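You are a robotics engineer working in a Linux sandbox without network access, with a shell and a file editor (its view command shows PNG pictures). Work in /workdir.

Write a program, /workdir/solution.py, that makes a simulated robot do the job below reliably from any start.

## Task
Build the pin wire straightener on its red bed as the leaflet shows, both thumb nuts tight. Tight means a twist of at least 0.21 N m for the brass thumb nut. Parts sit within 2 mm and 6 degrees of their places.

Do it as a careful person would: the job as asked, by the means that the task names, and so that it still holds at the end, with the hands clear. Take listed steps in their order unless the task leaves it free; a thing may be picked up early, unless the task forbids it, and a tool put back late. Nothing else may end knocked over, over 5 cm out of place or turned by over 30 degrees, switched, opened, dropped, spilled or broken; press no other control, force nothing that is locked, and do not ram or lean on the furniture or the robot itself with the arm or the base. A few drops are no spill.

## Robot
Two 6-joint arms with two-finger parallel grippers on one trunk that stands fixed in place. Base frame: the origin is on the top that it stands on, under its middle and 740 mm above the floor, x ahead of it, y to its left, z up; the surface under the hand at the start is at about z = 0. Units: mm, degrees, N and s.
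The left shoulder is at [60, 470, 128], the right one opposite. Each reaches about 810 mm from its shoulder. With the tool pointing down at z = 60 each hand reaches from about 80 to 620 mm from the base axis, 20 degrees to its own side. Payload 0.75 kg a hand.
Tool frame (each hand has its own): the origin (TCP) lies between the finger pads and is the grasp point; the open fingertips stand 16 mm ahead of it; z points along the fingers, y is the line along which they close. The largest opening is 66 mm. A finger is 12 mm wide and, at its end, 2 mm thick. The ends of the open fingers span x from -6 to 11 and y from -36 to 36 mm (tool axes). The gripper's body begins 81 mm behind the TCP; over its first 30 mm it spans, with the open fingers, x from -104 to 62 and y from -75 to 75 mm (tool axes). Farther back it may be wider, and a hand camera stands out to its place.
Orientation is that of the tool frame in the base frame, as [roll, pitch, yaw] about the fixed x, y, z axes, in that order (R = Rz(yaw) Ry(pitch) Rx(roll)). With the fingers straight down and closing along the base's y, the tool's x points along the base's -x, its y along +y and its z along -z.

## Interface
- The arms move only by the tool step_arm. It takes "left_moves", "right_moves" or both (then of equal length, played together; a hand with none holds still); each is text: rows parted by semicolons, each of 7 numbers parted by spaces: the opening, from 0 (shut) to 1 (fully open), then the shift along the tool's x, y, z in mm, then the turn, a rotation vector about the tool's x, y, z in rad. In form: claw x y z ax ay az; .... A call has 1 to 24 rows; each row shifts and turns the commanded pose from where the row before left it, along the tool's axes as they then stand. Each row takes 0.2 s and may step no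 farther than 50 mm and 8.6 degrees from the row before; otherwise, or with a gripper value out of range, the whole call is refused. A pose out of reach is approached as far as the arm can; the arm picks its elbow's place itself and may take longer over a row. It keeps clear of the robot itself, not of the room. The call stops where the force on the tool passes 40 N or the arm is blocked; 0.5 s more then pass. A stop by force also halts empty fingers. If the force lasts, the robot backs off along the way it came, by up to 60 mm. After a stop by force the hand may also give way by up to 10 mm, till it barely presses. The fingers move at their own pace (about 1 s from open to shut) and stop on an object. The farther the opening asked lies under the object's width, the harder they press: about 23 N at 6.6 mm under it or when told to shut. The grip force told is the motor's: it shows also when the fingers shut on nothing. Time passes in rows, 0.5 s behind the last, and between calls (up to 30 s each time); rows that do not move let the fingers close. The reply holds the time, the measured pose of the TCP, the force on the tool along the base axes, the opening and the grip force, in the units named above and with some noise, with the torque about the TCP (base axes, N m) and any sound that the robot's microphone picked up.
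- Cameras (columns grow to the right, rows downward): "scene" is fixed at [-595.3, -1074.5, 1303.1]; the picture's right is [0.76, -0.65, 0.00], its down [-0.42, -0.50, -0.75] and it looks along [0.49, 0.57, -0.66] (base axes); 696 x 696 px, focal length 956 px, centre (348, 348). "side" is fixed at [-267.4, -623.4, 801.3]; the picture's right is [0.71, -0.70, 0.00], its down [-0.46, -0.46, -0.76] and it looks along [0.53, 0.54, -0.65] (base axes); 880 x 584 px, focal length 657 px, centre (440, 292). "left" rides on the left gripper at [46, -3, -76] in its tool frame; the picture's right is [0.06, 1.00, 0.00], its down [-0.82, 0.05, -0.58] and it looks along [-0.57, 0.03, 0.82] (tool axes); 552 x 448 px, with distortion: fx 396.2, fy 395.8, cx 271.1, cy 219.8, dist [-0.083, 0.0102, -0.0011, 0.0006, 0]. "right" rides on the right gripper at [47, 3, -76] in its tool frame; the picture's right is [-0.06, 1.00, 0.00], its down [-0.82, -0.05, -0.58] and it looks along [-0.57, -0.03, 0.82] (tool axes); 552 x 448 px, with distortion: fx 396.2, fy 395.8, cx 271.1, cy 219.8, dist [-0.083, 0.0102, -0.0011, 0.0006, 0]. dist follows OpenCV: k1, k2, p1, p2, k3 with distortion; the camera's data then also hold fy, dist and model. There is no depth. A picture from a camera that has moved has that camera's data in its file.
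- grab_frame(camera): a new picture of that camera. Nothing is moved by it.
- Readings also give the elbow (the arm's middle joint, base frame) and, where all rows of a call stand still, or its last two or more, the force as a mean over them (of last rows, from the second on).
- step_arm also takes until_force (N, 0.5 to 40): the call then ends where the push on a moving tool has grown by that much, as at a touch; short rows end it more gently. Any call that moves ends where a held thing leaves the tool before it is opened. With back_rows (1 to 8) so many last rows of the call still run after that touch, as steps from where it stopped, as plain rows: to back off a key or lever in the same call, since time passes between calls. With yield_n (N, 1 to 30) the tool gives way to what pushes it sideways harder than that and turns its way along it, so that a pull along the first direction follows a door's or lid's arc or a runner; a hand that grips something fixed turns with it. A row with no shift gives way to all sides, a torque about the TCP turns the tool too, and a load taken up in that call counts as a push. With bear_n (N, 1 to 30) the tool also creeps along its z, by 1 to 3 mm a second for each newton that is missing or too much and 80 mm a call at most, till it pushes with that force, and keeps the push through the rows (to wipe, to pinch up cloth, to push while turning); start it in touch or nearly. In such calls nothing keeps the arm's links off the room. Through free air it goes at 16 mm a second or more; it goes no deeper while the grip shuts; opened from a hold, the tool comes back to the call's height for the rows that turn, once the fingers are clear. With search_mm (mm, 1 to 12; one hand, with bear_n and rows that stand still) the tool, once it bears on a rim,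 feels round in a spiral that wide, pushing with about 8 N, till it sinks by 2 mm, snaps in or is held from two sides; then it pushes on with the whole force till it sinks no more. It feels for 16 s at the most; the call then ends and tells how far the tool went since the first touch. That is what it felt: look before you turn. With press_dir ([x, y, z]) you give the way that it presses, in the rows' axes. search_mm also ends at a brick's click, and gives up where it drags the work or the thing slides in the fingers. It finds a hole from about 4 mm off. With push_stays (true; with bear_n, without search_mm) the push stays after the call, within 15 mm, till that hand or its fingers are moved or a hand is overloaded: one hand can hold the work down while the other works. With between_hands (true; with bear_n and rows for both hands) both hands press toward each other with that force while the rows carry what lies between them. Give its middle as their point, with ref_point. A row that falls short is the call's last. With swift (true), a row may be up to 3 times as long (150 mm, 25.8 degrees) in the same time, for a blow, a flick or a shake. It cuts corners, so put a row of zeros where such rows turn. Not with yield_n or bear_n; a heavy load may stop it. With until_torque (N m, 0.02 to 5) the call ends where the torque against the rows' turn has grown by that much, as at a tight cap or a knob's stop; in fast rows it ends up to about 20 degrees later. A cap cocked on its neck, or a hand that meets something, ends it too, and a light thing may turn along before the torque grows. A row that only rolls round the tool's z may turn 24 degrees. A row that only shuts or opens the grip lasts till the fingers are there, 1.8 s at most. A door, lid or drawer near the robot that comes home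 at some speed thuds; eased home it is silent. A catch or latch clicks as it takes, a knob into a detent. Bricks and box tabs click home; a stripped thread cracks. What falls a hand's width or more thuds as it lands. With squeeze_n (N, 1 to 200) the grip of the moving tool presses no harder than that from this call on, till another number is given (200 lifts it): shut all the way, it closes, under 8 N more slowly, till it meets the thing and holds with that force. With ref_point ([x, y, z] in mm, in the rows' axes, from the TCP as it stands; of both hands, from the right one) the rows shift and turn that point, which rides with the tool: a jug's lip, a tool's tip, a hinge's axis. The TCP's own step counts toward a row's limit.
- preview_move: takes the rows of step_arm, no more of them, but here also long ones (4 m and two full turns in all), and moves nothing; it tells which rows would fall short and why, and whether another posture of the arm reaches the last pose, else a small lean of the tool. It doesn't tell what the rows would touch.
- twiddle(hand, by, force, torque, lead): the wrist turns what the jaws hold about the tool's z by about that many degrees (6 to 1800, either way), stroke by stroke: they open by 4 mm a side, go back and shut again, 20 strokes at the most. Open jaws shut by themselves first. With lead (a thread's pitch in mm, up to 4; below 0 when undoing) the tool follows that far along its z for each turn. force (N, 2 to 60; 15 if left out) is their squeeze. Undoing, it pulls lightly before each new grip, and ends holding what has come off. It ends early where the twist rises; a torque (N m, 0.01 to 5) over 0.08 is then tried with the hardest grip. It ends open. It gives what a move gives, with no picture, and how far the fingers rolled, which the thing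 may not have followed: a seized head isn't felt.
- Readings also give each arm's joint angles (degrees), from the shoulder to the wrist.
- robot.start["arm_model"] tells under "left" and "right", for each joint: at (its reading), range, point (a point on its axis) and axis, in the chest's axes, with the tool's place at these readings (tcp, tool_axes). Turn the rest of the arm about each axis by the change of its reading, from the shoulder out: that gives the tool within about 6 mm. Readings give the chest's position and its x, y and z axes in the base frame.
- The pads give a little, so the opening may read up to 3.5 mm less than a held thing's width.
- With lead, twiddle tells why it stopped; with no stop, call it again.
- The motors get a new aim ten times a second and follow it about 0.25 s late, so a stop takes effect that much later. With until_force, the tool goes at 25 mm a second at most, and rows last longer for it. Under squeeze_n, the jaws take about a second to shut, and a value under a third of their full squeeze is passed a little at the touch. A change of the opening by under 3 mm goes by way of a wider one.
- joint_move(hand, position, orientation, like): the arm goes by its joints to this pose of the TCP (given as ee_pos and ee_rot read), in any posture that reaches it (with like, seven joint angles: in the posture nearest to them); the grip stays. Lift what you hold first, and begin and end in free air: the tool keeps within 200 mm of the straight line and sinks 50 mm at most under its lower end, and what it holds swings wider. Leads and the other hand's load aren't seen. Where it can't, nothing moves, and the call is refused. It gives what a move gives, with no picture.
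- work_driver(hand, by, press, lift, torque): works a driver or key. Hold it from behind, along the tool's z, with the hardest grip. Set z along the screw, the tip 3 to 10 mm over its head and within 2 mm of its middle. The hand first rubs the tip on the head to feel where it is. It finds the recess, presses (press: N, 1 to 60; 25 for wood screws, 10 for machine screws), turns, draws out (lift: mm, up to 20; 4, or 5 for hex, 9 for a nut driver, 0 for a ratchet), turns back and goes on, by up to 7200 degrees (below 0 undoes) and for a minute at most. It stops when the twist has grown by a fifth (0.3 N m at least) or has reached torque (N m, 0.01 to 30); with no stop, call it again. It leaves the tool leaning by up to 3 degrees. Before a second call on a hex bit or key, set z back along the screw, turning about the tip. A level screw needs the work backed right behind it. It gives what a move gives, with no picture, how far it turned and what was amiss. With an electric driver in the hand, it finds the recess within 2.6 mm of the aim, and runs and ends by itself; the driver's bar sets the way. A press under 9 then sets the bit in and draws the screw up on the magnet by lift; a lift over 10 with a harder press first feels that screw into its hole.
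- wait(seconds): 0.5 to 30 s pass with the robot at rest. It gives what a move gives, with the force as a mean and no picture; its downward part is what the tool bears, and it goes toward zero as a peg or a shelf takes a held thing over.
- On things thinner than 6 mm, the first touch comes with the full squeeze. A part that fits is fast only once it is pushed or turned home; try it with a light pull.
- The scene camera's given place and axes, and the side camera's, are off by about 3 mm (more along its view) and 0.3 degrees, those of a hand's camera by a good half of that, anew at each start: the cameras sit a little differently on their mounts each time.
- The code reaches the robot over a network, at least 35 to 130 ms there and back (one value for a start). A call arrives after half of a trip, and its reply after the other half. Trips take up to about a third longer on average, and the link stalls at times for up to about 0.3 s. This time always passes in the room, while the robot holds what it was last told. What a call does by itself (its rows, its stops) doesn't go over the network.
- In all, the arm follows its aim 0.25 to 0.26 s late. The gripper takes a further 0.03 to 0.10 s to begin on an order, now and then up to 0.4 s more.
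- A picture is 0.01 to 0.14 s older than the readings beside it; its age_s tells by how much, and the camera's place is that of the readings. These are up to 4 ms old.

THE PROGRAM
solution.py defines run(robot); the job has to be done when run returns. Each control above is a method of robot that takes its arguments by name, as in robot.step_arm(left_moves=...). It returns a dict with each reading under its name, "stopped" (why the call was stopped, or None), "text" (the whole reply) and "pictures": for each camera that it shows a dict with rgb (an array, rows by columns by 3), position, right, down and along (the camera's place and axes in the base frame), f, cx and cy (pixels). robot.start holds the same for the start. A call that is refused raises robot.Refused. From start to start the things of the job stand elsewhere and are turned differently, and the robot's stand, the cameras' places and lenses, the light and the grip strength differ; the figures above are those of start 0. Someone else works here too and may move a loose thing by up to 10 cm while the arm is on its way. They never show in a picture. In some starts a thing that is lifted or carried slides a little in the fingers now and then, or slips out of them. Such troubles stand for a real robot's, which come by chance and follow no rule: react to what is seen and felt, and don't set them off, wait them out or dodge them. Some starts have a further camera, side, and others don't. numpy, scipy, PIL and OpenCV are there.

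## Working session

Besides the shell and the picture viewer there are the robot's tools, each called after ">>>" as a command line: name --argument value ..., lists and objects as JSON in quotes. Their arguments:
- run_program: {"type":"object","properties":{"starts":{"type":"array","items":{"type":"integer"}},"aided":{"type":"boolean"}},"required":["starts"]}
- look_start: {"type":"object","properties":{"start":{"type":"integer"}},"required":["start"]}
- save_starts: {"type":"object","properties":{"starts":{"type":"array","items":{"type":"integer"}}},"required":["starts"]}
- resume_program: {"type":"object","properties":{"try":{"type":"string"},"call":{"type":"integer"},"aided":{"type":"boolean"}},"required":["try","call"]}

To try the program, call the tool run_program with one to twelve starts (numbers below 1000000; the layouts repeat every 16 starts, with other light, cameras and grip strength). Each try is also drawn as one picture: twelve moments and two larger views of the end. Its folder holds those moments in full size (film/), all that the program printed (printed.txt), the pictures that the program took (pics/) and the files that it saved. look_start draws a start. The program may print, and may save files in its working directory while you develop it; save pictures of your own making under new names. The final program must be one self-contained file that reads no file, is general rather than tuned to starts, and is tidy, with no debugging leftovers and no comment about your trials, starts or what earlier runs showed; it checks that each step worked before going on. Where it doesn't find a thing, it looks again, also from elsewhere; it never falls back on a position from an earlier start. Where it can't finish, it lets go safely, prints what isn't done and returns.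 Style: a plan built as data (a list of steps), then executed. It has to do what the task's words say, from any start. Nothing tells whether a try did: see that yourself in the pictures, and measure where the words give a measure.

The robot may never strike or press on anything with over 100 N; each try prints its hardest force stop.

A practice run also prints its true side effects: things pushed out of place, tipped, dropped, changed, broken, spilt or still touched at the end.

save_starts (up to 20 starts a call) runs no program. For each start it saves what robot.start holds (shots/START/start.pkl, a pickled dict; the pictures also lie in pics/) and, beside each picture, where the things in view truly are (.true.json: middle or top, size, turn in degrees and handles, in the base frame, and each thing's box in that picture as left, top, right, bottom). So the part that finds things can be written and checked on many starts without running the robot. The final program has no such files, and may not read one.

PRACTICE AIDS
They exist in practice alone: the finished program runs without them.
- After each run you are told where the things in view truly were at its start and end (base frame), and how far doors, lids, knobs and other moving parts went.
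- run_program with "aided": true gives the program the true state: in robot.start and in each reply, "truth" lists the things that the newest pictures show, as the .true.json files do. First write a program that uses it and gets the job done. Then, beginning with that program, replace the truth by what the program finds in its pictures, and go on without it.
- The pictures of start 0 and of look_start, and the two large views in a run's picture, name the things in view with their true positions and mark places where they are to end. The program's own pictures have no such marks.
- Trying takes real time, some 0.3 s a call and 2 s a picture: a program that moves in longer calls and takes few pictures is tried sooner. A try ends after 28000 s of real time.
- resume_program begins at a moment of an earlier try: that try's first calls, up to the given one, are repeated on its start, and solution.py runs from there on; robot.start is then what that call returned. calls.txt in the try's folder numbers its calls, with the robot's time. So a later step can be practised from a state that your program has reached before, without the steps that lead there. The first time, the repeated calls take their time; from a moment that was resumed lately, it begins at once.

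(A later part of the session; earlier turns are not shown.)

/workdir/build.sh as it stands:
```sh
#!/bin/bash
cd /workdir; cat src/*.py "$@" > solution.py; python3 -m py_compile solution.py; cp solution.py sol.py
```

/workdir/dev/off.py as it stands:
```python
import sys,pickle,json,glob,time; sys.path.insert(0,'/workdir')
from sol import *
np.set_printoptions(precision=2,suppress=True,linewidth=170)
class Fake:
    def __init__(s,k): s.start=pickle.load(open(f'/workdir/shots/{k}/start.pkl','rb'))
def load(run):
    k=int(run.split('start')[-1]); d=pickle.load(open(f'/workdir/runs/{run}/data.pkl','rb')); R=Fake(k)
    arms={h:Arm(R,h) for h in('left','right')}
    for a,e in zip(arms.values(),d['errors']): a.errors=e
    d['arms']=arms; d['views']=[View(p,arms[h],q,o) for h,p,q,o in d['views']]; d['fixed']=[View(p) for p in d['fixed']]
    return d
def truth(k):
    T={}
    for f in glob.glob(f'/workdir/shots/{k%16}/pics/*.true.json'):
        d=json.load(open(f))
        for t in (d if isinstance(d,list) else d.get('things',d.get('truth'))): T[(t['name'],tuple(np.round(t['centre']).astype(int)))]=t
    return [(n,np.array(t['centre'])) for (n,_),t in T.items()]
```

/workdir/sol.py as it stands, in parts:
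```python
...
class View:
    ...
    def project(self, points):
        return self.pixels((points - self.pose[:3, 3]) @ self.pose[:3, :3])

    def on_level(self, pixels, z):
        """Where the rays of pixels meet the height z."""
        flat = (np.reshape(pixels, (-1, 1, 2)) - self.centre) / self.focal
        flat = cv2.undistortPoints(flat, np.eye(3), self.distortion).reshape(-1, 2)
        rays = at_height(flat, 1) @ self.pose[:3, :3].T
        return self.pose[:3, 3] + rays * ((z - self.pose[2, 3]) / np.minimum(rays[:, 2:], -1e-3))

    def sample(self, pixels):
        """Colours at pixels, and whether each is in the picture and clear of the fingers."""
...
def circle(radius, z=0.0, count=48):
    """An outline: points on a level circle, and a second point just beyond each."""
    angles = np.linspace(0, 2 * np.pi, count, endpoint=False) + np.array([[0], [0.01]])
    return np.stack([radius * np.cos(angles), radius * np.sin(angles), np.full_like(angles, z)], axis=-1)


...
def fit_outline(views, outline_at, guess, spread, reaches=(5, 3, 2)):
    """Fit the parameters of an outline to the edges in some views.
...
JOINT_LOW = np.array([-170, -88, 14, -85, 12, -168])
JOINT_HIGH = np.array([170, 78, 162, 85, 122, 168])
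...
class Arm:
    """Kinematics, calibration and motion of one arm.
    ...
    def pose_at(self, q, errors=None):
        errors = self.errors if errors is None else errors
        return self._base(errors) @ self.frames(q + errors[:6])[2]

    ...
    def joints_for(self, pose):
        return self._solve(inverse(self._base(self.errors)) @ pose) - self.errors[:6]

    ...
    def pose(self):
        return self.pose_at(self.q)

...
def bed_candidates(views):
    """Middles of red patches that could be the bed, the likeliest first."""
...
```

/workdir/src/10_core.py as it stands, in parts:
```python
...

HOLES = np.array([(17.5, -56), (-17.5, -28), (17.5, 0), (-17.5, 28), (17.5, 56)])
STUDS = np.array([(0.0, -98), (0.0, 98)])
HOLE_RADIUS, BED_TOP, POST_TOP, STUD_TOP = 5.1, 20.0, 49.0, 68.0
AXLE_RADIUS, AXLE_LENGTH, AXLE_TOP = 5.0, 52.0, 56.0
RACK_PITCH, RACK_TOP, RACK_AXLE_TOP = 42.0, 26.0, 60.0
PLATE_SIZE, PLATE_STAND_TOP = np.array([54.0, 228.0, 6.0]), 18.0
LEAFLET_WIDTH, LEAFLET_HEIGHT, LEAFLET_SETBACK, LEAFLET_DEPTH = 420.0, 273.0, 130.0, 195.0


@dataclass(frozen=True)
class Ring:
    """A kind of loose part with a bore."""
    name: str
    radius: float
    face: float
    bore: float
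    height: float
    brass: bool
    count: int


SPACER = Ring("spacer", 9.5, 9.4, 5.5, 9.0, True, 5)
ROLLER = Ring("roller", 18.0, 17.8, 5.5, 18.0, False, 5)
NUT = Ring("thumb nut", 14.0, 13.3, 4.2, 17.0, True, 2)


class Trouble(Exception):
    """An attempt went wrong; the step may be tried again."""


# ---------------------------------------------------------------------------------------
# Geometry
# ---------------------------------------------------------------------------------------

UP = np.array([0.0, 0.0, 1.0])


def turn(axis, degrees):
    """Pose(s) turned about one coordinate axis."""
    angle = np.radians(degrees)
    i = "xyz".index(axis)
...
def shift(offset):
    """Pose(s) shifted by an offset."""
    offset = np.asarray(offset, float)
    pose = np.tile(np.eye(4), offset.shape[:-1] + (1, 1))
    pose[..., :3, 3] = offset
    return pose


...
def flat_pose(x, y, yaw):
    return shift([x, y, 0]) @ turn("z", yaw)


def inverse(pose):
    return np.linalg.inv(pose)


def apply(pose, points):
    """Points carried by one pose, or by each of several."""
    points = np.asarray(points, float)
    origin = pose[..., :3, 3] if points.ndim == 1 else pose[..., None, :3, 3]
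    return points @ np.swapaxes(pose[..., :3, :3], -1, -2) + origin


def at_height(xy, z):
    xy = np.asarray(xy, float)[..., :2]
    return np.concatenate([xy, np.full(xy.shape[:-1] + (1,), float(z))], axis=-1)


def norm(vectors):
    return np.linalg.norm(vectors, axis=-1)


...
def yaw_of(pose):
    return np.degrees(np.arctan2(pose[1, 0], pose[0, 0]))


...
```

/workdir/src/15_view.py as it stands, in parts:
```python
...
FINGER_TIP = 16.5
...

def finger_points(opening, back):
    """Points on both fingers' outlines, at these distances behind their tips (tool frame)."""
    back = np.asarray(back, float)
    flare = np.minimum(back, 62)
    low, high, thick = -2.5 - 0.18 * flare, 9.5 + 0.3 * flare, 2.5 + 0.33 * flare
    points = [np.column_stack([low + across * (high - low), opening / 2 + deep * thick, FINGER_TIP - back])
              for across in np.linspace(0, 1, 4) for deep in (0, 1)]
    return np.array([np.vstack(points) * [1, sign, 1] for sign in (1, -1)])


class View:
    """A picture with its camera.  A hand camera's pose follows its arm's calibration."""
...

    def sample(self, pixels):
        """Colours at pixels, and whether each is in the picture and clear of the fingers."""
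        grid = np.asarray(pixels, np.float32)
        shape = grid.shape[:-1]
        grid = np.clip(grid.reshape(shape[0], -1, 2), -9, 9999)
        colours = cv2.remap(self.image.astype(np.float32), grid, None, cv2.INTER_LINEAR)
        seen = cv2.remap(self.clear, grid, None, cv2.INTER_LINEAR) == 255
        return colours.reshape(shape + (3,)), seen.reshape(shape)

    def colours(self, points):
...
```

```bash
cd /workdir; cat > src/35_find.py <<'EOF'
# ---------------------------------------------------------------------------------------
# Finding the parts
# ---------------------------------------------------------------------------------------

class TopView:
    """The level z around a place as seen from straight above, searched for circles."""

    STEP = 1.25

    def __init__(self, view, z, middle=None, reach=330):
        middle = view.on_level(view.centre - [0, 50], z)[0] if middle is None else middle
        span = np.arange(-reach, reach + self.STEP, self.STEP)
        self.grid = at_height(np.stack(np.meshgrid(middle[0] + span, middle[1] + span), axis=-1), z)
        index = np.indices(self.grid.shape[:2], np.float32) / 8
        coarse = view.project(self.grid[::8, ::8]).astype(np.float32)
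        colours, seen = view.sample(cv2.remap(coarse, index[1], index[0], cv2.INTER_LINEAR, borderValue=(-9, -9)))
        seen &= (self.grid - view.pose[:3, 3]) @ view.pose[:3, 2] > 20
        tones = np.log(cv2.GaussianBlur(colours, (0, 0), 0.7) + 12)
        gx, gy = (cv2.Sobel(tones, -1, *order) / 8 for order in ((1, 0), (0, 1)))
        # Each pixel's edge direction as a doubled angle (cosine, sine), faded where the edge is weak.
        field = np.stack([(gx * gx - gy * gy).sum(axis=-1), (2 * gx * gy).sum(axis=-1)])
        self.field = field * cv2.erode(seen.astype(np.uint8), np.ones((5, 5))) / (np.hypot(*field) + 0.03 ** 2)

    def roundness(self, radius):
        """For each pixel, how well the edges around it form a circle of this radius."""
        radius /= self.STEP
        span = np.arange(-int(radius + 3), int(radius + 3) + 1)
        spokes = span + 1j * span[:, None]
        weights = np.exp(-0.5 * ((np.abs(spokes) - radius) / 0.6) ** 2)
        kernel = weights * np.exp(2j * np.angle(spokes)) / weights.sum()
        return cv2.filter2D(self.field[0], -1, kernel.real) + cv2.filter2D(self.field[1], -1, kernel.imag)

    def peaks(self, score, threshold, most):
        """Places of the highest local maxima of a score."""
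        found = (score > threshold) & (score == cv2.dilate(score, np.ones((7, 7))))
        return self.grid[found][np.argsort(-score[found])[:most]]


def circles(middles, radii, count=32):
    """An outline of several level circles."""
    radii = np.broadcast_to(radii, len(middles))
    return np.concatenate([circle(radius, count=count) + middle for middle, radius in zip(middles, radii)], axis=1)


def polygon(corners, count=24):
    """An outline along a closed polygon."""
    shares = np.linspace(0.04, 0.96, count) + np.array([[0], [1e-3]])
    return np.concatenate([a + shares[..., None] * (b - a) for a, b in zip(corners, np.roll(corners, -1, 0))], axis=1)


def ring_outline(ring):
    """The edges of a ring's face, about the face's middle."""
    return np.concatenate([circle(ring.face, count=64), circle(ring.bore, count=48)], axis=1)


def colour_around(view, pose, radius):
    """The median colour on a circle, or None if little of it is in view."""
    colours, seen = view.colours(apply(pose, circle(radius)[0]))
    return np.median(colours[seen], axis=0) + 1 if seen.sum() > 12 else None


def is_brass(colour):
    return colour is not None and colour[2] < 0.55 * colour[1] and colour[1] > 0.6 * colour[0]


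def is_grey(colour):
    return colour is not None and colour[2] > 0.85 * colour[1] and colour[1] > 0.85 * colour[0]


def has_colour_of(ring, view, face):
    colour = colour_around(view, face, (ring.face + ring.bore) / 2)
    return is_brass(colour) if ring.brass else is_grey(colour)


def find_rings(view, rings, middle=None, reach=330):
    """Rings that lie on the table: the kind, the middle of the face and the quality of each."""
    top, found = TopView(view, 13, middle, reach), []
    for ring in rings:
        outline = ring_outline(ring)
        for peak in top.peaks(np.minimum(top.roundness(ring.face), top.roundness(ring.bore) + 0.1), 0.55, 10):
            guess = view.on_level(view.project(peak), ring.height)[0]
            place, quality = fit_outline([view], lambda xyz: outline + xyz, guess, [4, 4, 4], (2, 1.5))
            if quality > 0.7 and has_colour_of(ring, view, shift(place)):
                found.append((ring, view.on_level(view.project(place), ring.height)[0], quality))
    return found


def match_pattern(spots, pattern, tolerance):
    """The pose (x, y, yaw) that lays most points of a pattern on spots, and how many it lays there."""
    spots, pattern = spots[:, :2] @ [1, 1j], pattern @ [1, 1j]
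    best, most = None, 0
    for i, j in itertools.combinations(range(len(pattern)), 2):
        spins = (spots[None] - spots[:, None]) / (pattern[j] - pattern[i])
        for a, b in np.argwhere(np.abs(np.abs(spins) - 1) * abs(pattern[j] - pattern[i]) < tolerance):
            spin = spins[a, b] / abs(spins[a, b])
            origin = (spots[a] + spots[b] - spin * (pattern[i] + pattern[j])) / 2
            gaps = np.abs(origin + spin * pattern - spots[:, None]).min(axis=0)
            score = np.sum((gaps < tolerance) * (1 - 0.1 * gaps / tolerance))
            if score > most:
                best, most = np.array([origin.real, origin.imag, np.degrees(np.angle(spin))]), score
    return best, int(np.ceil(most))


def find_rack(view):
    """The pose (x, y, yaw) of the row of five axles in their rack, or None."""
    top = TopView(view, RACK_AXLE_TOP)
    spots = [spot for spot in top.peaks(top.roundness(AXLE_RADIUS - 0.5), 0.45, 40)
             if is_grey(colour_around(view, shift(spot), 2) * [0.9, 1, 1.1])]
    rack, count = match_pattern(np.reshape(spots, (-1, 3)), RACK_SLOTS, 3.0)
    return rack if count == len(RACK_SLOTS) else None


def find_plate(view):
    """The pose (x, y, yaw) of the bridge plate on its stand, or None."""
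    top = TopView(view, PLATE_STAND_TOP + PLATE_SIZE[2])
    spots = [spot for spot in top.peaks(top.roundness(5.2), 0.45, 40) if is_grey(colour_around(view, shift(spot), 8))]
    plate, count = match_pattern(np.reshape(spots, (-1, 3)), PLATE_HOLES, 2.5)
    return plate if count >= 5 else None


def find_leaflet(views):
    """The pose (x, y, yaw) of the middle of the leaflet's foot edge: the large pale sloping sheet."""
    def on_sheet(across, up):
        return np.stack(np.broadcast_arrays(up * LEAFLET_SETBACK, across * LEAFLET_WIDTH / 2, up * LEAFLET_HEIGHT), -1)

    across, up = np.linspace(-0.93, 0.93, 8), np.linspace(0.05, 0.95, 5)
    inner = on_sheet(*np.meshgrid(across, up)).reshape(-1, 3)
    outer = np.vstack([on_sheet(across, -0.06), on_sheet(across, 1.06), on_sheet(-1.08, up), on_sheet(1.08, up)])
    shades = [cv2.morphologyEx(view.image.min(axis=2), cv2.MORPH_CLOSE, np.ones((9, 9))) for view in views]

    def contrast(poses):
        frames = shift(at_height(poses, 0)) @ turn("z", poses[:, 2])
        total = 0
        for view, shade in zip(views, shades):
            pixels = view.project(apply(frames, np.vstack([inner, outer]))).astype(np.float32)
            pale = np.log(cv2.remap(shade, np.clip(pixels, -9, 9999), None, cv2.INTER_LINEAR) + 20.0)
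            total = total + pale[:, :len(inner)].mean(axis=1) - pale[:, len(inner):].mean(axis=1)
        return total

    best = np.array([450.0, 0, 0])
    for step, counts in ((20, (11, 22, 5)), (6, (4, 4, 4))):
        axes = [value + step * scale * np.arange(-n, n + 1) for value, scale, n in zip(best, (1, 1, 0.3), counts)]
        poses = np.stack(np.meshgrid(*axes), axis=-1).reshape(-1, 3)
        best = poses[contrast(poses).argmax()]
    return best, polygon(on_sheet(np.array([-1, 1, 1, -1]), np.array([0, 0, 1, 1])))


EOF
python3 - <<'EOF'
s=open('src/10_core.py').read()
s=s.replace('''RACK_PITCH, RACK_TOP, RACK_AXLE_TOP = 42.0, 26.0, 60.0
''','''RACK_SLOTS = np.array([(0.0, y) for y in (-84, -42, 0, 42, 84)])
RACK_TOP, RACK_AXLE_TOP = 26.0, 60.0
PLATE_HOLES, PLATE_BORES = np.vstack([HOLES, STUDS]), [5.6] * 5 + [4.6] * 2
''')
open('src/10_core.py','w').write(s)
s=open('src/35_find.py').read()
s=s.replace("is_grey(colour_around(view, shift(spot), 2) * [0.9, 1, 1.1])","is_grey(colour_around(view, shift(spot), 2))")
s=s.replace("colour[2] > 0.85 * colour[1] and colour[1] > 0.85 * colour[0]","colour[2] > 0.82 * colour[1] and colour[1] > 0.85 * colour[0]")
open('src/35_find.py','w').write(s)
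EOF
./build.sh; cat > /tmp/a.py <<'EOF'
sys=__import__('sys'); sys.path.insert(0,'/workdir/dev')
from off import *
ims=[]
for r in ('005_start6','005_start14','005_start0','005_start13'):
    d=load(r); t=time.process_time(); print(r,d['bed'])
    for nm,f in(('rack',find_rack),('plate',find_plate)):
        print(' ',nm,[(i,*(p-[*d['bed'][:2],0]).round().astype(int).tolist()) for i,v in enumerate(d['views']) if (p:=f(v)) is not None])
    t1=time.process_time(); L,o=find_leaflet(d['fixed'][:1]); t2=time.process_time()
    L2,s=fit_outline(d['views'],lambda v:apply(flat_pose(*v),o),L,[15,15,4],(14,7,3))
    print(' leaflet',L,L2,round(s,2),round(t1-t,1),round(t2-t1,1),round(time.process_time()-t2,1))
    for v in (d['fixed'][0],d['views'][1],d['views'][17]):
        im=v.picture['rgb'].copy()
        for p in v.project(apply(flat_pose(*L2),o)[0]): cv2.circle(im,tuple(int(x) for x in p),2,(255,0,255),-1)
        ims.append(cv2.resize(im,(400,340)))
cv2.imwrite('v/a.png',np.vstack([np.hstack(ims[i:i+3]) for i in range(0,12,3)])[...,::-1])
EOF
python3 /tmp/a.py
```

```text
005_start6 [285.36 -39.6   -0.1 ]
  rack [(1, 47, 279, 180)]
  plate [(5, 69, -290, 0), (9, 69, -290, -1), (10, 69, -290, 0), (11, 70, -290, 0), (12, 69, -290, 0), (13, 69, -291, 0), (15, 69, -290, 0), (16, 66, -292, 0), (17, 68, -292, 0), (20, 67, -292, 0)]
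 leaflet [444.  14.   0.] [450.66  24.92  -1.19] 0.2 9.4 0.4 0.4
005_start14 [328.02 -42.23  -0.46]
  rack [(1, 50, 278, 179)]
  plate [(5, 67, -291, -1), (9, 67, -290, 0), (10, 68, -289, 0), (11, 67, -290, -1), (12, 67, -290, 0), (13, 67, -290, 0), (14, 68, -291, 0), (17, 67, -291, 0)]
 leaflet [ 490. -132.    0.] [ 490.04 -126.12    0.1 ] 0.21 7.6 0.3 0.4
005_start0 [282.2   13.02   0.36]
  rack [(1, 46, 279, 180)]
  plate [(5, 72, -290, -1), (9, 72, -290, 1), (10, 71, -287, 0), (11, 71, -289, 0), (13, 71, -289, 0), (17, 70, -290, 0), (20, 70, -290, 1)]
 leaflet [464.  -14.   -3.6] [465.04 -12.81  -2.38] 0.58 8.4 0.3 0.4
005_start13 [325.15 214.09   0.37]
  rack [(4, 46, 278, -180)]
  plate [(10, 72, -290, 1), (11, 71, -290, 0), (13, 72, -291, 0)]
 leaflet [502. 180.   6.] [493.02 186.21   5.18] 0.66 6.9 0.2 0.3
```

View /workdir/v/a.png

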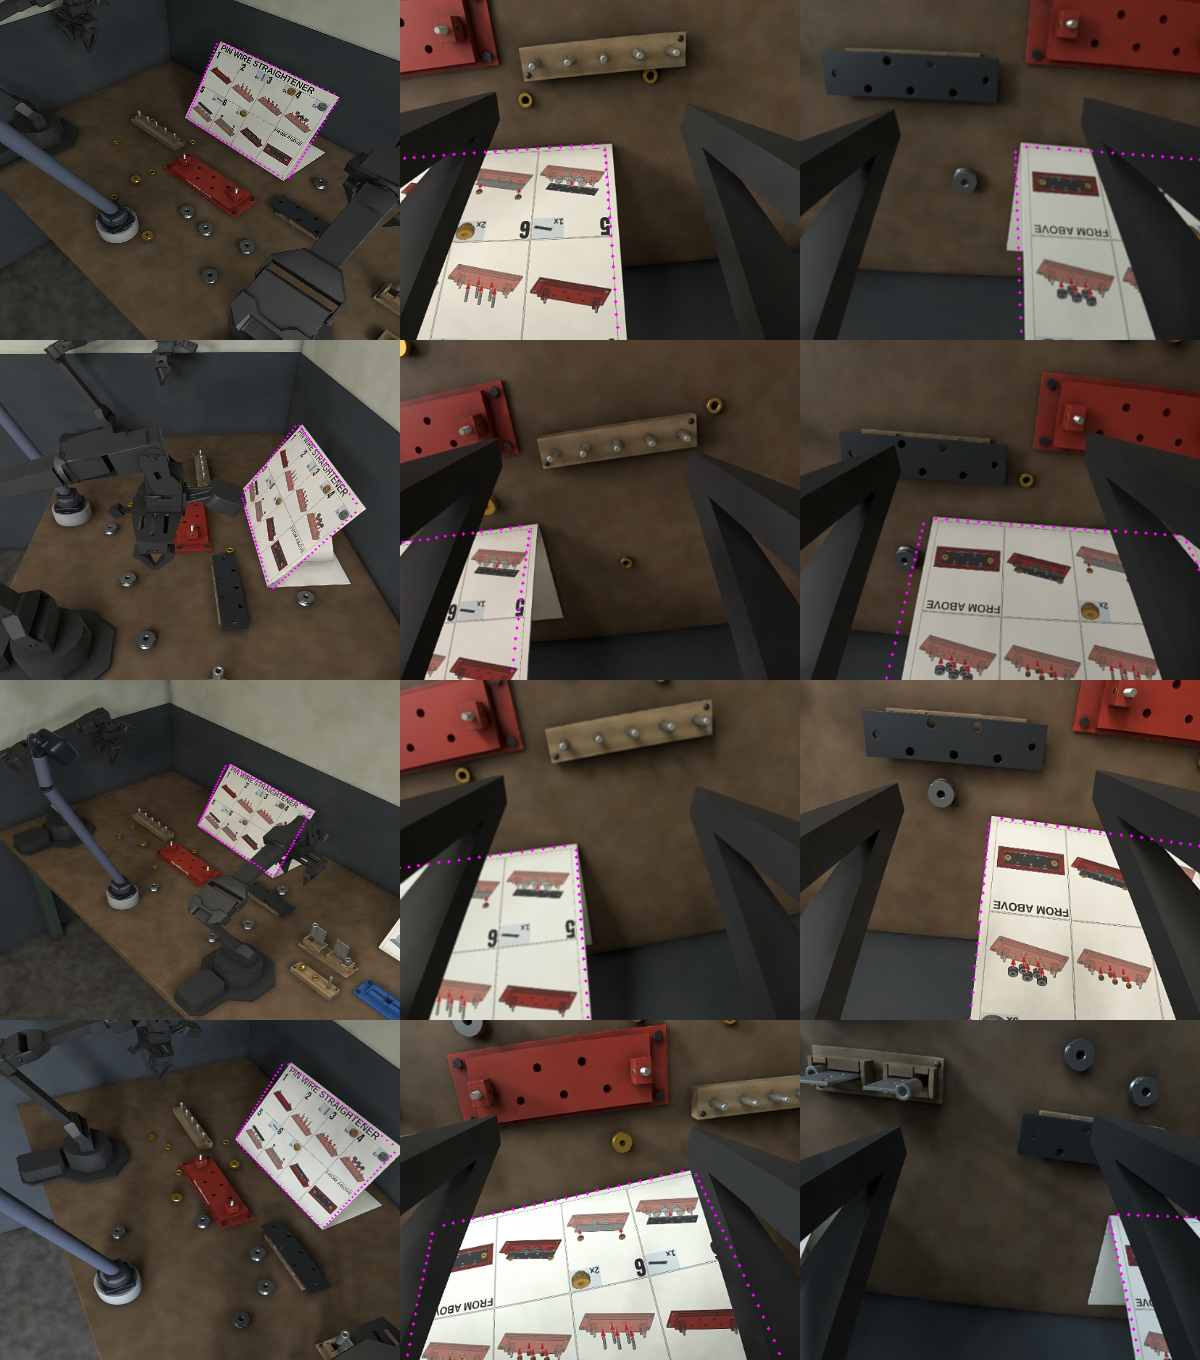

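```bash
cd /workdir; python3 - <<'EOF'
s=open('src/35_find.py').read()
i=s.index('def find_leaflet')
s=s[:i]+'''def find_leaflet(views):
    """The pose of the middle of the leaflet's foot edge: the large pale sheet that leans back."""
    slope = np.hypot(LEAFLET_SETBACK, LEAFLET_HEIGHT)
    shades = [np.log(cv2.morphologyEx(view.image.min(axis=2), cv2.MORPH_CLOSE, np.ones((7, 7))) + np.float32(20))
              for view in views]

    def border(margin):
        across, up = LEAFLET_WIDTH / 2 + margin, np.array([-margin, slope + margin]) / slope
        corners = [(u * LEAFLET_SETBACK, a, u * LEAFLET_HEIGHT) for u, a in zip(up[[0, 0, 1, 1]], [-across, across, across, -across])]
        return polygon(np.array(corners), 7)[0]

    best = np.array([450.0, 0, 0])
    for step, counts in ((20, (11, 22, 5)), (7, (4, 4, 4)), (2, (4, 4, 4))):
        axes = [value + step * scale * np.arange(-n, n + 1) for value, scale, n in zip(best, (1, 1, 0.3), counts)]
        poses = np.stack(np.meshgrid(*axes), axis=-1).reshape(-1, 3)
        frames, contrast = shift(at_height(poses, 0)) @ turn("z", poses[:, 2]), 0
        for view, shade in zip(views, shades):
            if view.arm is None or step < 20:
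                inside, outside = (view.project(apply(frames, border(m))) for m in (-step - 1, step + 1))
                (pale, seen), (dark, also_seen) = view.sample(inside, shade), view.sample(outside, shade)
                contrast = contrast + (np.clip(pale - dark, 0, 1) * seen * also_seen).sum(axis=1)
        best = poses[contrast.argmax()]
    return flat_pose(*best)


'''
open('src/35_find.py','w').write(s)
s=open('src/15_view.py').read()
s=s.replace('''    def sample(self, pixels):
        """Colours at pixels, and whether each is in the picture and clear of the fingers."""
        grid = np.asarray(pixels, np.float32)
        shape = grid.shape[:-1]
        grid = np.clip(grid.reshape(shape[0], -1, 2), -9, 9999)
        colours = cv2.remap(self.image.astype(np.float32), grid, None, cv2.INTER_LINEAR)
        seen = cv2.remap(self.clear, grid, None, cv2.INTER_LINEAR) == 255
        return colours.reshape(shape + (3,)), seen.reshape(shape)
''','''    def sample(self, pixels, image=None):
        """Colours at pixels, and whether each is in the picture and clear of the fingers."""
        image = self.image.astype(np.float32) if image is None else image
        shape = np.shape(pixels)[:-1]
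        grid = np.clip(np.reshape(pixels, (shape[0], -1, 2)), -9, 9999).astype(np.float32)
        colours = cv2.remap(image, grid, None, cv2.INTER_LINEAR)
        seen = cv2.remap(self.clear, grid, None, cv2.INTER_LINEAR) == 255
        return colours.reshape(shape + image.shape[2:]), seen.reshape(shape)
''')
open('src/15_view.py','w').write(s)
EOF
./build.sh; cat > /tmp/a.py <<'EOF'
sys=__import__('sys'); sys.path.insert(0,'/workdir/dev')
from off import *
for k in range(16):
    R=Fake(k); V=[View(p) for c,p in R.start['pictures'].items() if c in('scene','side')]
    L=find_leaflet(V); A=[Arm(R,h) for h in('left','right')]
    print(k,len(V),L[:2,3],round(yaw_of(L),1),bed_candidates(V)[0].round(),[ (a.pose[:3,3].round().astype(int).tolist(),a.q[[1,5]].round().astype(int).tolist()) for a in A])
ims=[]
for r in ('005_start6','005_start14','005_start0','005_start13'):
    d=load(r); t=time.process_time(); L=find_leaflet(d['fixed']+d['views']); print(r,L[:2,3],yaw_of(L),time.process_time()-t)
    for v in (d['views'][2],d['views'][3],d['views'][18],d['views'][19]) if '13' not in r else (d['views'][2],d['views'][3],d['views'][18],d['fixed'][0]):
        im=v.picture['rgb'].copy()
        for z,rr in((0,45),(40,45),(85,35)):
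            for p in v.project(circle(rr,z,24)[0]): cv2.circle(im,tuple(int(x) for x in p),1,(255,0,255),-1)
        for u in np.linspace(0,1,20): cv2.circle(im,tuple(int(x) for x in v.project(np.array([0,0,60])*(1-u)+u*np.array([-154,11,565]))),2,(0,255,0),-1)
        c=v.project(np.array([0,0,50.])); ims.append(cv2.warpAffine(im,np.array([[1.2,0,130-1.2*c[0]],[0,1.2,110-1.2*c[1]]]),(260,240)))
cv2.imwrite('v/a.png',np.vstack([np.hstack(ims[i:i+4]) for i in range(0,16,4)])[...,::-1])
EOF
python3 /tmp/a.py
```

```text
0 2 [471. -18.] -3.3 [276.   9.] [([287, 305, 333], [0, -36]), ([395, -469, 204], [7, 0])]
1 2 [ 437. -107.] -3.3 [268. -52.] [([379, 308, 237], [11, -27]), ([351, -47, 240], [52, 55])]
2 2 [502.  88.] 1.8 [317.  50.] [([297, 295, 335], [3, -36]), ([394, -470, 204], [7, 0])]
3 2 [511.   5.] -7.5 [329. -32.] [([375, 334, 238], [9, -23]), ([288, -25, 237], [46, 63])]
4 2 [506.   2.] -8.4 [328.   4.] [([308, 284, 340], [6, -37]), ([396, -469, 204], [8, 0])]
5 2 [509. 223.] 2.4 [326. 114.] [([265, 325, 367], [-3, -35]), ([396, -471, 204], [8, 0])]
6 2 [448.  27.] -0.9 [273. -48.] [([304, 288, 340], [5, -37]), ([349, -48, 237], [52, 55])]
7 2 [494.  57.] -0.9 [277. -48.] [([279, 218, 319], [9, -49]), ([351, -41, 228], [57, 56])]
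8 2 [441. -74.] 5.4 [270. -33.] [([341, 242, 238], [12, -39]), ([286, -36, 270], [47, 62])]
9 2 [525.  -2.] 3.3 [326.   3.] [([268, 322, 330], [-5, -35]), ([396, -471, 204], [8, 0])]
10 2 [512. -51.] -6.6 [326. -28.] [([285, 209, 287], [10, -49]), ([348, -64, 237], [45, 54])]
11 2 [481.  14.] -1.2 [277. -35.] [([305, 178, 238], [16, -50]), ([339, -94, 238], [36, 53])]
12 2 [538.  15.] 1.8 [329. -36.] [([291, 200, 265], [12, -49]), ([286, -28, 237], [45, 63])]
13 2 [505. 185.] 5.1 [322. 206.] [([273, 394, 355], [-8, -20]), ([395, -470, 204], [7, 0])]
14 2 [ 497. -122.] 0.9 [326. -47.] [([318, 151, 237], [22, -51]), ([272, -97, 284], [28, 60])]
15 2 [508.  25.] 0.9 [320.   2.] [([273, 317, 345], [-3, -36]), ([395, -471, 204], [7, 0])]
005_start6 [452.  32.] -1.5000000000000002 1.3270450689999986
005_start14 [ 490. -112.] -0.30000000000000027 1.2476762689999994
005_start0 [465. -13.] -2.7 1.1065037540000002
005_start13 [494. 187.] 5.1 1.2227376050000007
```

View /workdir/v/a.png

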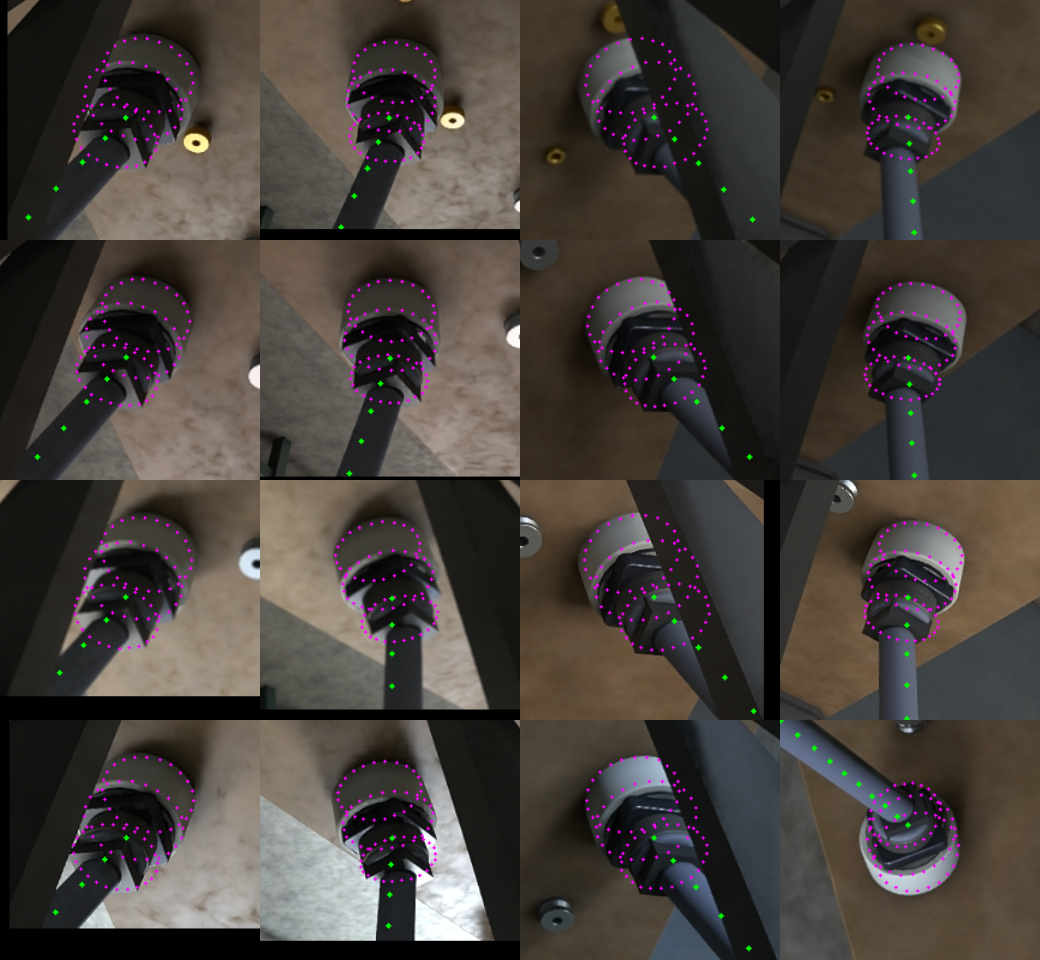

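```bash
cd /workdir; python3 - <<'EOF'
s=open('src/10_core.py').read()
a=s.index('HOLES = np.array'); b=s.index('class Trouble')
s=s[:a]+'''HOLES = np.array([(17.5, -56), (-17.5, -28), (17.5, 0), (-17.5, 28), (17.5, 56)])
STUDS = np.array([(0.0, -98), (0.0, 98)])
HOLE_RADIUS, HOLE_FLOOR, BED_TOP, POST_TOP, STUD_TOP = 5.1, 4.0, 20.0, 49.0, 68.0
PLATE_HOLES, PLATE_BORES = np.vstack([HOLES, STUDS]), [5.6] * 5 + [4.6] * 2
RACK_SLOTS = np.array([(0.0, y) for y in (-84, -42, 0, 42, 84)])
RACK_FLOOR, RACK_TOP, STAND_TOP = 8.0, 29.0, 18.0
LEAFLET_WIDTH, LEAFLET_HEIGHT, LEAFLET_SETBACK, LEAFLET_DEPTH = 420.0, 273.0, 130.0, 195.0
# The share of the table that belongs to this kit: beyond it are walls and another kit.
WORK_DEPTH, WORK_LEFT, WORK_RIGHT = 400.0, 610.0, -520.0


@dataclass(frozen=True)
class Kind:
    """A kind of part.  A part's frame has its origin in the middle of its top face."""
    name: str
    count: int
    width: float
    length: float
    height: float
    grip: float  # how far under the top face the fingertips hold it
    face: float = 0.0  # radius of the top face of a round part
    bore: float = 0.0
    brass: bool = False


AXLE = Kind("axle", 5, 10, 10, 52, grip=22, face=3.8)
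SPACER = Kind("spacer", 5, 19, 19, 9, grip=8, face=9.4, bore=5.5, brass=True)
ROLLER = Kind("roller", 5, 36, 36, 18, grip=17, face=17.8, bore=5.5)
PLATE = Kind("bridge plate", 1, 54, 228, 6, grip=6.5)
NUT = Kind("thumb nut", 2, 28, 28, 17, grip=11, face=13.3, bore=4.2, brass=True)
RINGS = (SPACER, ROLLER, NUT)


@dataclass(eq=False)
class Part:
    kind: Kind
    pose: np.ndarray
    quality: float = 1.0
    built: bool = False

    @property
    def place(self):
        return self.pose[:3, 3]


'''+s[b:]
open('src/10_core.py','w').write(s)
s=open('src/35_find.py').read()
s=s.replace("RACK_AXLE_TOP","RACK_FLOOR + AXLE.height").replace("AXLE_RADIUS - 0.5","4.5").replace("PLATE_STAND_TOP + PLATE_SIZE[2]","STAND_TOP + PLATE.height")
open('src/35_find.py','w').write(s)
EOF
cat > src/40_bench.py <<'EOF'
# ---------------------------------------------------------------------------------------
# What stands on the table, and how far a hand keeps from it
# ---------------------------------------------------------------------------------------

class Solid:
    """A box with rounded upright edges, given by the pose of the middle of its top."""

    def __init__(self, top, size, rounding=0.0):
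        self.to_local = inverse(top @ shift([0, 0, -size[2] / 2]))
        self.half, self.rounding = np.array(size) / 2 - [rounding, rounding, 0], rounding
        self.top = top[2, 3] if top[2, 2] > 0.999 else np.inf

    def distance(self, points):
        def beyond(a, b):
            return np.hypot(np.maximum(a, 0), np.maximum(b, 0)) + np.minimum(np.maximum(a, b), 0)

        x, y, z = np.moveaxis(np.abs(apply(self.to_local, points)) - self.half, -1, 0)
        return beyond(beyond(x, y) - self.rounding, z)


def block(frame, x, y, top, width, length, rounding=0.0):
    """A solid that stands on the table."""
    return Solid(frame @ shift([x, y, top]), [width, length, top + 50], rounding)


def pillar(frame, x, y, top, radius):
    return block(frame, x, y, top, 2 * radius, 2 * radius, radius)


def slope(frame, foot, head, thickness, width):
    """A solid that leans from its foot (x, z) to its head (x, z)."""
    run, rise = np.subtract(head, foot)
    top = frame @ shift([head[0], 0, head[1]]) @ turn("y", np.degrees(np.arctan2(run, rise)))
    return Solid(top, [thickness, width, np.hypot(run, rise)])


def box_points(low, high, counts):
    return np.array(list(itertools.product(*map(np.linspace, low, high, counts))))


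HAND_BODY = np.vstack([box_points((-32, -75, -111), (32, 75, -81), (3, 7, 2)),
                       box_points((-110, -25, -140), (-45, 25, -81), (3, 3, 2)),
                       box_points((-25, -40, -225), (25, 40, -140), (2, 3, 3)),
                       box_points((33, -15, -95), (62, 15, -63), (2, 2, 2))])


def hand_points(opening, held=None):
    """Points on the hand and on what it holds, in the tool's frame."""
    fingers = finger_points(opening, [0, 5, 10, 16, 23, 32, 45, 62, 80], (-5.0, 10.5))
    points = [fingers.reshape(-1, 3), HAND_BODY]
    if held is not None:
        half = np.array([held.kind.width, held.kind.length, 0]) / 2
        points.append(apply(held.pose, box_points(-half - UP * held.kind.height, half, (2, 7, 2))))
    return np.vstack(points)


class Bench:
    """The places of the bed, the leaflet, the rack, the plate's stand and the parts."""

    def __init__(self, shoulders):
        self.shoulders = shoulders
        self.bed = self.leaflet = self.rack = self.stand = None
        self.parts = []

    def loose(self, kind):
        return [part for part in self.parts if part.kind is kind and not part.built]

    def in_work_area(self, points, margin=0.0):
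        x, y = np.moveaxis(np.asarray(points)[..., :2] - self.bed[:2, 3], -1, 0)
        return (x < WORK_DEPTH - margin) & (y < WORK_LEFT - margin) & (y > WORK_RIGHT + margin)

    def solids(self, without=None):
        base, bed, area = np.eye(4), self.bed, shift(self.bed[:3, 3])
        solids = [pillar(base, 0, 0, 58, 51), pillar(base, 0, 0, 95, 40), slope(base, (0, 60), (-160, 600), 44, 60),
                  block(area, WORK_DEPTH + 100, 0, 900, 200, 3000), block(area, 0, WORK_LEFT + 100, 900, 3000, 200),
                  block(area, 0, WORK_RIGHT - 200, 105, 400, 400),
                  slope(self.leaflet, (0, 0), (LEAFLET_SETBACK, LEAFLET_HEIGHT), 16, LEAFLET_WIDTH + 16),
                  slope(self.leaflet, (LEAFLET_DEPTH, 0), (LEAFLET_SETBACK - 20, LEAFLET_HEIGHT - 40), 30, LEAFLET_WIDTH + 16),
                  block(bed, 0, 0, 11, 94, 278), block(bed, 0, 0, BED_TOP, 80, 228)]
        for x, y, _ in self.shoulders:
            solids += [pillar(base, x, y, 25, 114), pillar(base, x, y, 190, 80)]
        for x, y in STUDS:
            solids += [block(bed, x, y, POST_TOP, 28, 20), pillar(bed, x, y, STUD_TOP, 4)]
        if self.rack is not None:
            solids.append(block(self.rack, 0, 0, RACK_TOP, 46, 224))
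        if self.stand is not None:
            solids.append(block(self.stand, 0, 0, STAND_TOP, 70, 180))
        for part in self.parts:
            if part is not without:
                kind = part.kind
                solids.append(Solid(part.pose, [kind.width, kind.length, kind.height], kind.width / 2 * (kind.face > 0)))
        return solids


def clearance(arm, q, points, solids, cap):
    """For each row of joint angles, how far the arm and the points on its hand keep from the solids, up to `cap`."""
    elbow, wrist, _ = (frame[:, :3, 3] for frame in arm.frames(q))
    tools = arm.pose_at(q)
    places = np.concatenate([apply(tools, points), np.linspace(elbow, wrist, 5, axis=1)], axis=1).astype(np.float32)
    radii = np.append(np.zeros(len(points)), [62, 50, 45, 45, 45])
    middles = places.mean(axis=1)
    spans = (norm(places - middles[:, None]) + radii).max(axis=1)
    nearest = np.full(len(q), float(cap))
    for solid in solids:
        rows = solid.distance(middles) - spans < nearest
        columns = (places[..., 2].min(axis=0) - radii < solid.top + cap)
        if rows.any() and columns.any():
            gaps = solid.distance(places[rows][:, columns]) - radii[columns]
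            nearest[rows] = np.minimum(nearest[rows], gaps.min(axis=1))
    return nearest


# ---------------------------------------------------------------------------------------
# Choosing how to hold a part
# ---------------------------------------------------------------------------------------

LEANS = np.arange(-20, 36, 5.0)
LOOK_BACK, HOVER = 55.0, 25.0
PICK_GAP, RELEASE_GAP = 12.0, 5.0  # how much wider than a part the fingers open


def held_pose(kind, lean):
    """Where a part is to sit in the tool's frame: its grip on the middle of the pads."""
    across = 0.5 if kind is NUT else 3.0
    upright = turn("y", lean - 180) @ turn("z", 90 * (kind is PLATE))
    dip = max(np.sin(np.radians(lean)) * (corner - across) for corner in (-2, 10))
    return shift([across, 0, FINGER_TIP]) @ upright @ shift(UP * (kind.grip - dip))


@dataclass
class Stance:
    """How an arm stands when its part is at a place."""
    arm: Arm
    lean: float
    yaw: float
    cost: float


def stances(arm, kind, pose, solids, leans, taking, rise):
    """For each lean, the cheapest stance in which to take a part from a pose or to leave it there.

    `rise` is how far straight up the part has to go, or come from.
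    """
    yaws = yaw_of(pose) + (np.array([0.0, 180]) if kind is PLATE else np.arange(0, 360, 10.0))
    in_tool = np.array([held_pose(kind, lean) for lean in leans])
    tools = (shift(pose[:3, 3]) @ turn("z", yaws) @ inverse(in_tool)[:, None]).reshape(-1, 4, 4)
    ways = np.stack([tools, shift(UP * rise / 2) @ tools, shift(UP * rise) @ tools,
                     tools @ shift(-UP * LOOK_BACK / 2), tools @ shift(-UP * LOOK_BACK)], axis=1)
    ways = ways if taking else ways[:, :3]
    q = arm.joints_for(ways)
    room = np.minimum(q - JOINT_LOW, JOINT_HIGH - q).min(axis=1)
    costs = np.where(room.min(axis=1) > 0, 0.0, np.inf)
    rows = np.flatnonzero(costs == 0)
    if len(rows):
        beside = [solid for solid in solids if solid.top > pose[2, 3] - kind.grip]
        points = hand_points(kind.width + (PICK_GAP if taking else RELEASE_GAP))
        gap = clearance(arm, q[rows].reshape(-1, 6), points, beside, 12).reshape(len(rows), -1).min(axis=1)
        costs[rows] = np.where(gap > (2.0 if taking else 0.5), 60 / (np.maximum(gap, 0) + 2), np.inf)
        costs[rows] += 0.25 * np.maximum(25 - room[rows], 0).sum(axis=1) + 0.015 * np.abs(q[rows, 0, 5])
    costs = costs.reshape(len(leans), len(yaws))
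    return [Stance(arm, lean, yaws[row.argmin()], row.min() + 0.1 * abs(lean)) for lean, row in zip(leans, costs)]


EOF
python3 - <<'EOF'
s=open('/workdir/src/15_view.py').read()
s=s.replace('''def finger_points(opening, back):''','''def finger_points(opening, back, end=(-2.5, 9.5)):''').replace("low, high, thick = -2.5 - 0.18 * flare, 9.5 + 0.3 * flare,","low, high, thick = np.minimum(end[0], -2.5 - 0.18 * flare), np.maximum(end[1], 9.5 + 0.3 * flare),")
open('/workdir/src/15_view.py','w').write(s)
EOF
./build.sh; cat >> dev/off.py <<'EOF'
def true_bench(k):
    R=Fake(k); arms=[Arm(R,h) for h in('left','right')]; T=truth(k); B=Bench([a.shoulder for a in arms])
    ax=np.mean([c for n,c in T if 'axle' in n],axis=0); 
    pl=[c for n,c in T if 'plate' in n]; bed=pl[0][:2]-[70,-290] if pl else ax[:2]-[50,280]
    B.bed=flat_pose(*bed,0); B.rack=flat_pose(*(bed+[50,280]),0); B.stand=flat_pose(*(bed+[70,-290]),0)
    B.leaflet=find_leaflet([View(p) for c,p in R.start['pictures'].items() if c in('scene','side')])
    B.parts=[Part(AXLE,B.rack@shift([*s,60])) for s in RACK_SLOTS]+[Part(PLATE,B.stand@shift([0,0,24]))]
    for n,c in T:
        for kd in(SPACER,ROLLER):
            if kd.name in n and 'axle' not in n: B.parts.append(Part(kd,shift([*c[:2],kd.height])))
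    return arms,B
EOF
cat > /tmp/a.py <<'EOF'
sys=__import__('sys'); sys.path.insert(0,'/workdir/dev')
from off import *
for k in map(int,sys.argv[1:]):
    arms,B=true_bench(k); t=time.process_time(); out=[]
    for kd,tg,order,rise in((AXLE,56,range(5),45),(SPACER,29,range(5),60),(ROLLER,47,(2,1,3,0,4),55),(PLATE,55,[None],45)):
        o=[]
        for i in order:
            tgt=B.bed@shift([*(HOLES[i] if i is not None else (0,0)),tg]); best=None
            L=B.loose(kd)
            if not L: continue
            p=min(L,key=lambda p:norm(p.place-tgt[:3,3]))
            for a in arms:
                S=B.solids(p)
                for s1,s2 in zip(stances(a,kd,p.pose,S,LEANS,True,45),stances(a,kd,tgt,S,LEANS,False,rise)):
                    if best is None or s1.cost+s2.cost<best[0]: best=(s1.cost+s2.cost,s1,s2)
            c,s1,s2=best; o.append(f"{s1.arm.hand[0]}{s1.lean:.0f}:{s1.cost:.0f}+{s2.cost:.0f}" if np.isfinite(c) else f"X{p.place[:2].astype(int).tolist()}")
            p.pose=tgt; p.built=True
        out.append(' '.join(o))
    print(k,round(time.process_time()-t),' | '.join(out))
EOF
python3 /tmp/a.py 0 1 2 3 4 5 6 7 & python3 /tmp/a.py 8 9 10 11 12 13 14 15; wait
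```

```text
8 47 l20:7+7 l10:6+5 l5:5+6 l0:4+4 l0:4+4 | r0:6+7 r0:4+7 l5:8+8 l0:4+7 r0:4+7 | r0:4+5 r0:5+5 r0:5+6 r-5:6+6 r-20:6+13 | X[350, -330]
9 38 l15:6+6 l5:5+5 l0:4+5 l0:4+4 l0:4+4 | r5:6+7 l5:5+7 l0:4+7 l0:4+7 l0:4+7 | l0:6+6 r0:4+5 r-10:5+9 r0:4+6 r20:8+10 | X[400, -280]
10 42 l25:8+8 l15:6+6 l15:6+6 l0:4+5 l0:4+4 | r0:5+7 l-10:16+14 l15:11+8 l0:4+8 l0:4+7 | r0:4+5 r0:4+5 r0:4+6 r0:4+6 r10:6+6 | X[400, -330]
11 44 l20:7+7 l10:6+5 l5:5+6 l0:4+4 l0:4+4 | r0:4+7 l10:7+8 l5:14+8 l0:4+7 l0:4+7 | r0:4+5 r5:5+5 r0:4+6 r0:4+6 r0:4+6 | X[350, -330]
12 38 l25:8+8 l15:6+6 l15:6+6 l0:4+5 l0:4+4 | r0:6+7 r0:5+7 r5:6+7 l0:4+8 l0:4+7 | r0:4+5 r0:6+5 r-5:6+7 r0:4+6 r5:5+7 | X[400, -330]
13 33 l0:4+4 l0:4+4 l0:4+4 l0:4+4 l0:4+4 | l0:7+7 l0:6+7 l0:4+7 l0:5+7 l-20:11+9 | l0:5+5 l10:6+6 l0:4+6 l30:9+12 l35:10+15 | X[400, -80]
14 38 l25:8+8 l15:6+6 l15:6+6 l0:4+5 l0:4+4 | r0:5+7 r0:4+7 l15:6+8 l-5:5+9 l0:5+7 | r0:4+5 r0:4+5 r0:4+6 X[563, -364] r5:7+7 | X[400, -330]
15 39 l15:6+6 l5:5+5 l0:4+5 l0:4+4 l0:4+4 | r5:5+7 l15:12+8 l0:8+7 l0:4+7 l0:5+7 | r10:6+6 r0:4+5 l0:5+6 r0:4+6 r15:6+11 | X[400, -280]
0 45 l10:6+5 l0:4+4 l0:4+4 l0:4+4 l0:4+4 | l10:8+8 l0:4+7 l0:4+7 l0:4+7 l0:4+7 | l0:5+5 r0:4+5 r5:5+7 r0:4+6 r15:10+8 | X[350, -280]
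1 45 l20:7+7 l10:6+5 l5:5+6 l0:4+4 l0:4+4 | r5:5+7 l10:5+8 l5:5+8 l0:4+7 l0:4+7 | r0:5+5 r0:4+5 r0:4+6 r0:4+6 r0:8+6 | X[350, -330]
2 37 l5:5+5 l0:4+4 l0:4+4 l0:4+4 l0:4+4 | l5:5+7 l10:6+8 l0:7+7 l0:4+7 l0:4+7 | l0:4+5 l0:4+5 l30:9+8 r5:5+7 r25:8+18 | X[400, -230]
3 38 l25:8+8 l15:6+6 l15:6+6 l0:4+5 l0:4+4 | r0:6+7 r5:8+7 l15:7+8 l0:4+8 l0:4+7 | r0:4+5 r0:5+5 r0:4+6 r0:4+6 r5:7+7 | X[400, -330]
4 43 l15:6+6 l5:5+5 l0:4+5 l0:4+4 l0:4+4 | l15:7+8 l5:5+7 l0:4+7 l0:4+7 l0:4+7 | l0:5+6 r0:4+5 l5:5+6 r0:4+6 r15:7+11 | X[400, -280]
5 37 l0:4+4 l0:4+4 l0:4+4 l0:4+4 l0:4+4 | l5:5+7 l-5:11+7 l0:4+7 l5:16+7 l0:4+7 | l0:4+5 l10:7+6 l35:10+9 r-15:6+11 r35:10+30 | X[400, -180]
6 43 l20:7+7 l10:6+5 l5:5+5 l0:4+4 l0:4+4 | r10:7+8 l10:7+8 l10:5+8 l0:4+7 X[361, 302] | r0:4+5 r0:4+5 r0:4+6 r-5:6+6 r0:4+6 | X[350, -330]
7 36 l20:7+7 l10:6+5 l5:5+5 l0:4+4 l0:4+4 | r0:4+7 r0:4+7 l5:5+8 l0:4+7 l0:4+7 | r0:4+5 r5:6+5 r5:5+7 r0:4+6 r0:7+6 | X[350, -330]
```

```bash
cd /workdir; cat > /tmp/a.py <<'EOF'
sys=__import__('sys'); sys.path.insert(0,'/workdir/dev')
from off import *
arms,B=true_bench(14); p=[p for p in B.parts if p.place[0]>560 and p.kind is ROLLER][0]
print([(s.lean,s.yaw,round(s.cost)) for s in stances(arms[1],ROLLER,p.pose,B.solids(p),LEANS,True,45) if np.isfinite(s.cost)])
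ims=[]
for r,i,z,off in(('005_start14',1,0,(50,280)),('005_start13',4,0,(50,280)),('005_start13',0,0,(50,280)),('005_start0',17,0,(70,-290)),('005_start0',20,0,(70,-290)),('005_start14',9,0,(70,-290)),('005_start6',16,0,(70,-290)),('005_start14',20,0,(70,-290))):
    d=load(r); v=d['views'][i]; rack=off[1]>0
    p=(find_rack if rack else find_plate)(v)
    if p is None: p=np.array([*(d['bed'][:2]+off),0])
    F=flat_pose(*p); c=v.project(F[:3,3]); k=2.0 if i!=9 else 3
    M=np.array([[k,0,300-k*c[0]],[0,k,150-k*c[1]]]); im=cv2.warpAffine(np.clip(v.picture['rgb']*1.6,0,255).astype(np.uint8),M,(600,300),flags=cv2.INTER_CUBIC)
    w,l,h=(20,106,28) if rack else (27,88,18)
    for zz,col in((0,(0,255,0)),(h,(255,0,255))):
        for q in v.project(apply(F,polygon(np.array([(-w,-l,zz),(w,-l,zz),(w,l,zz),(-w,l,zz)]),9)[0])): cv2.circle(im,tuple((M@[*q,1]).astype(int).tolist()),1,col,-1)
    ims.append(im)
cv2.imwrite('v/a.png',np.vstack([np.hstack(ims[i:i+2]) for i in range(0,8,2)])[...,::-1])
EOF
python3 /tmp/a.py
```

```text
[]
```

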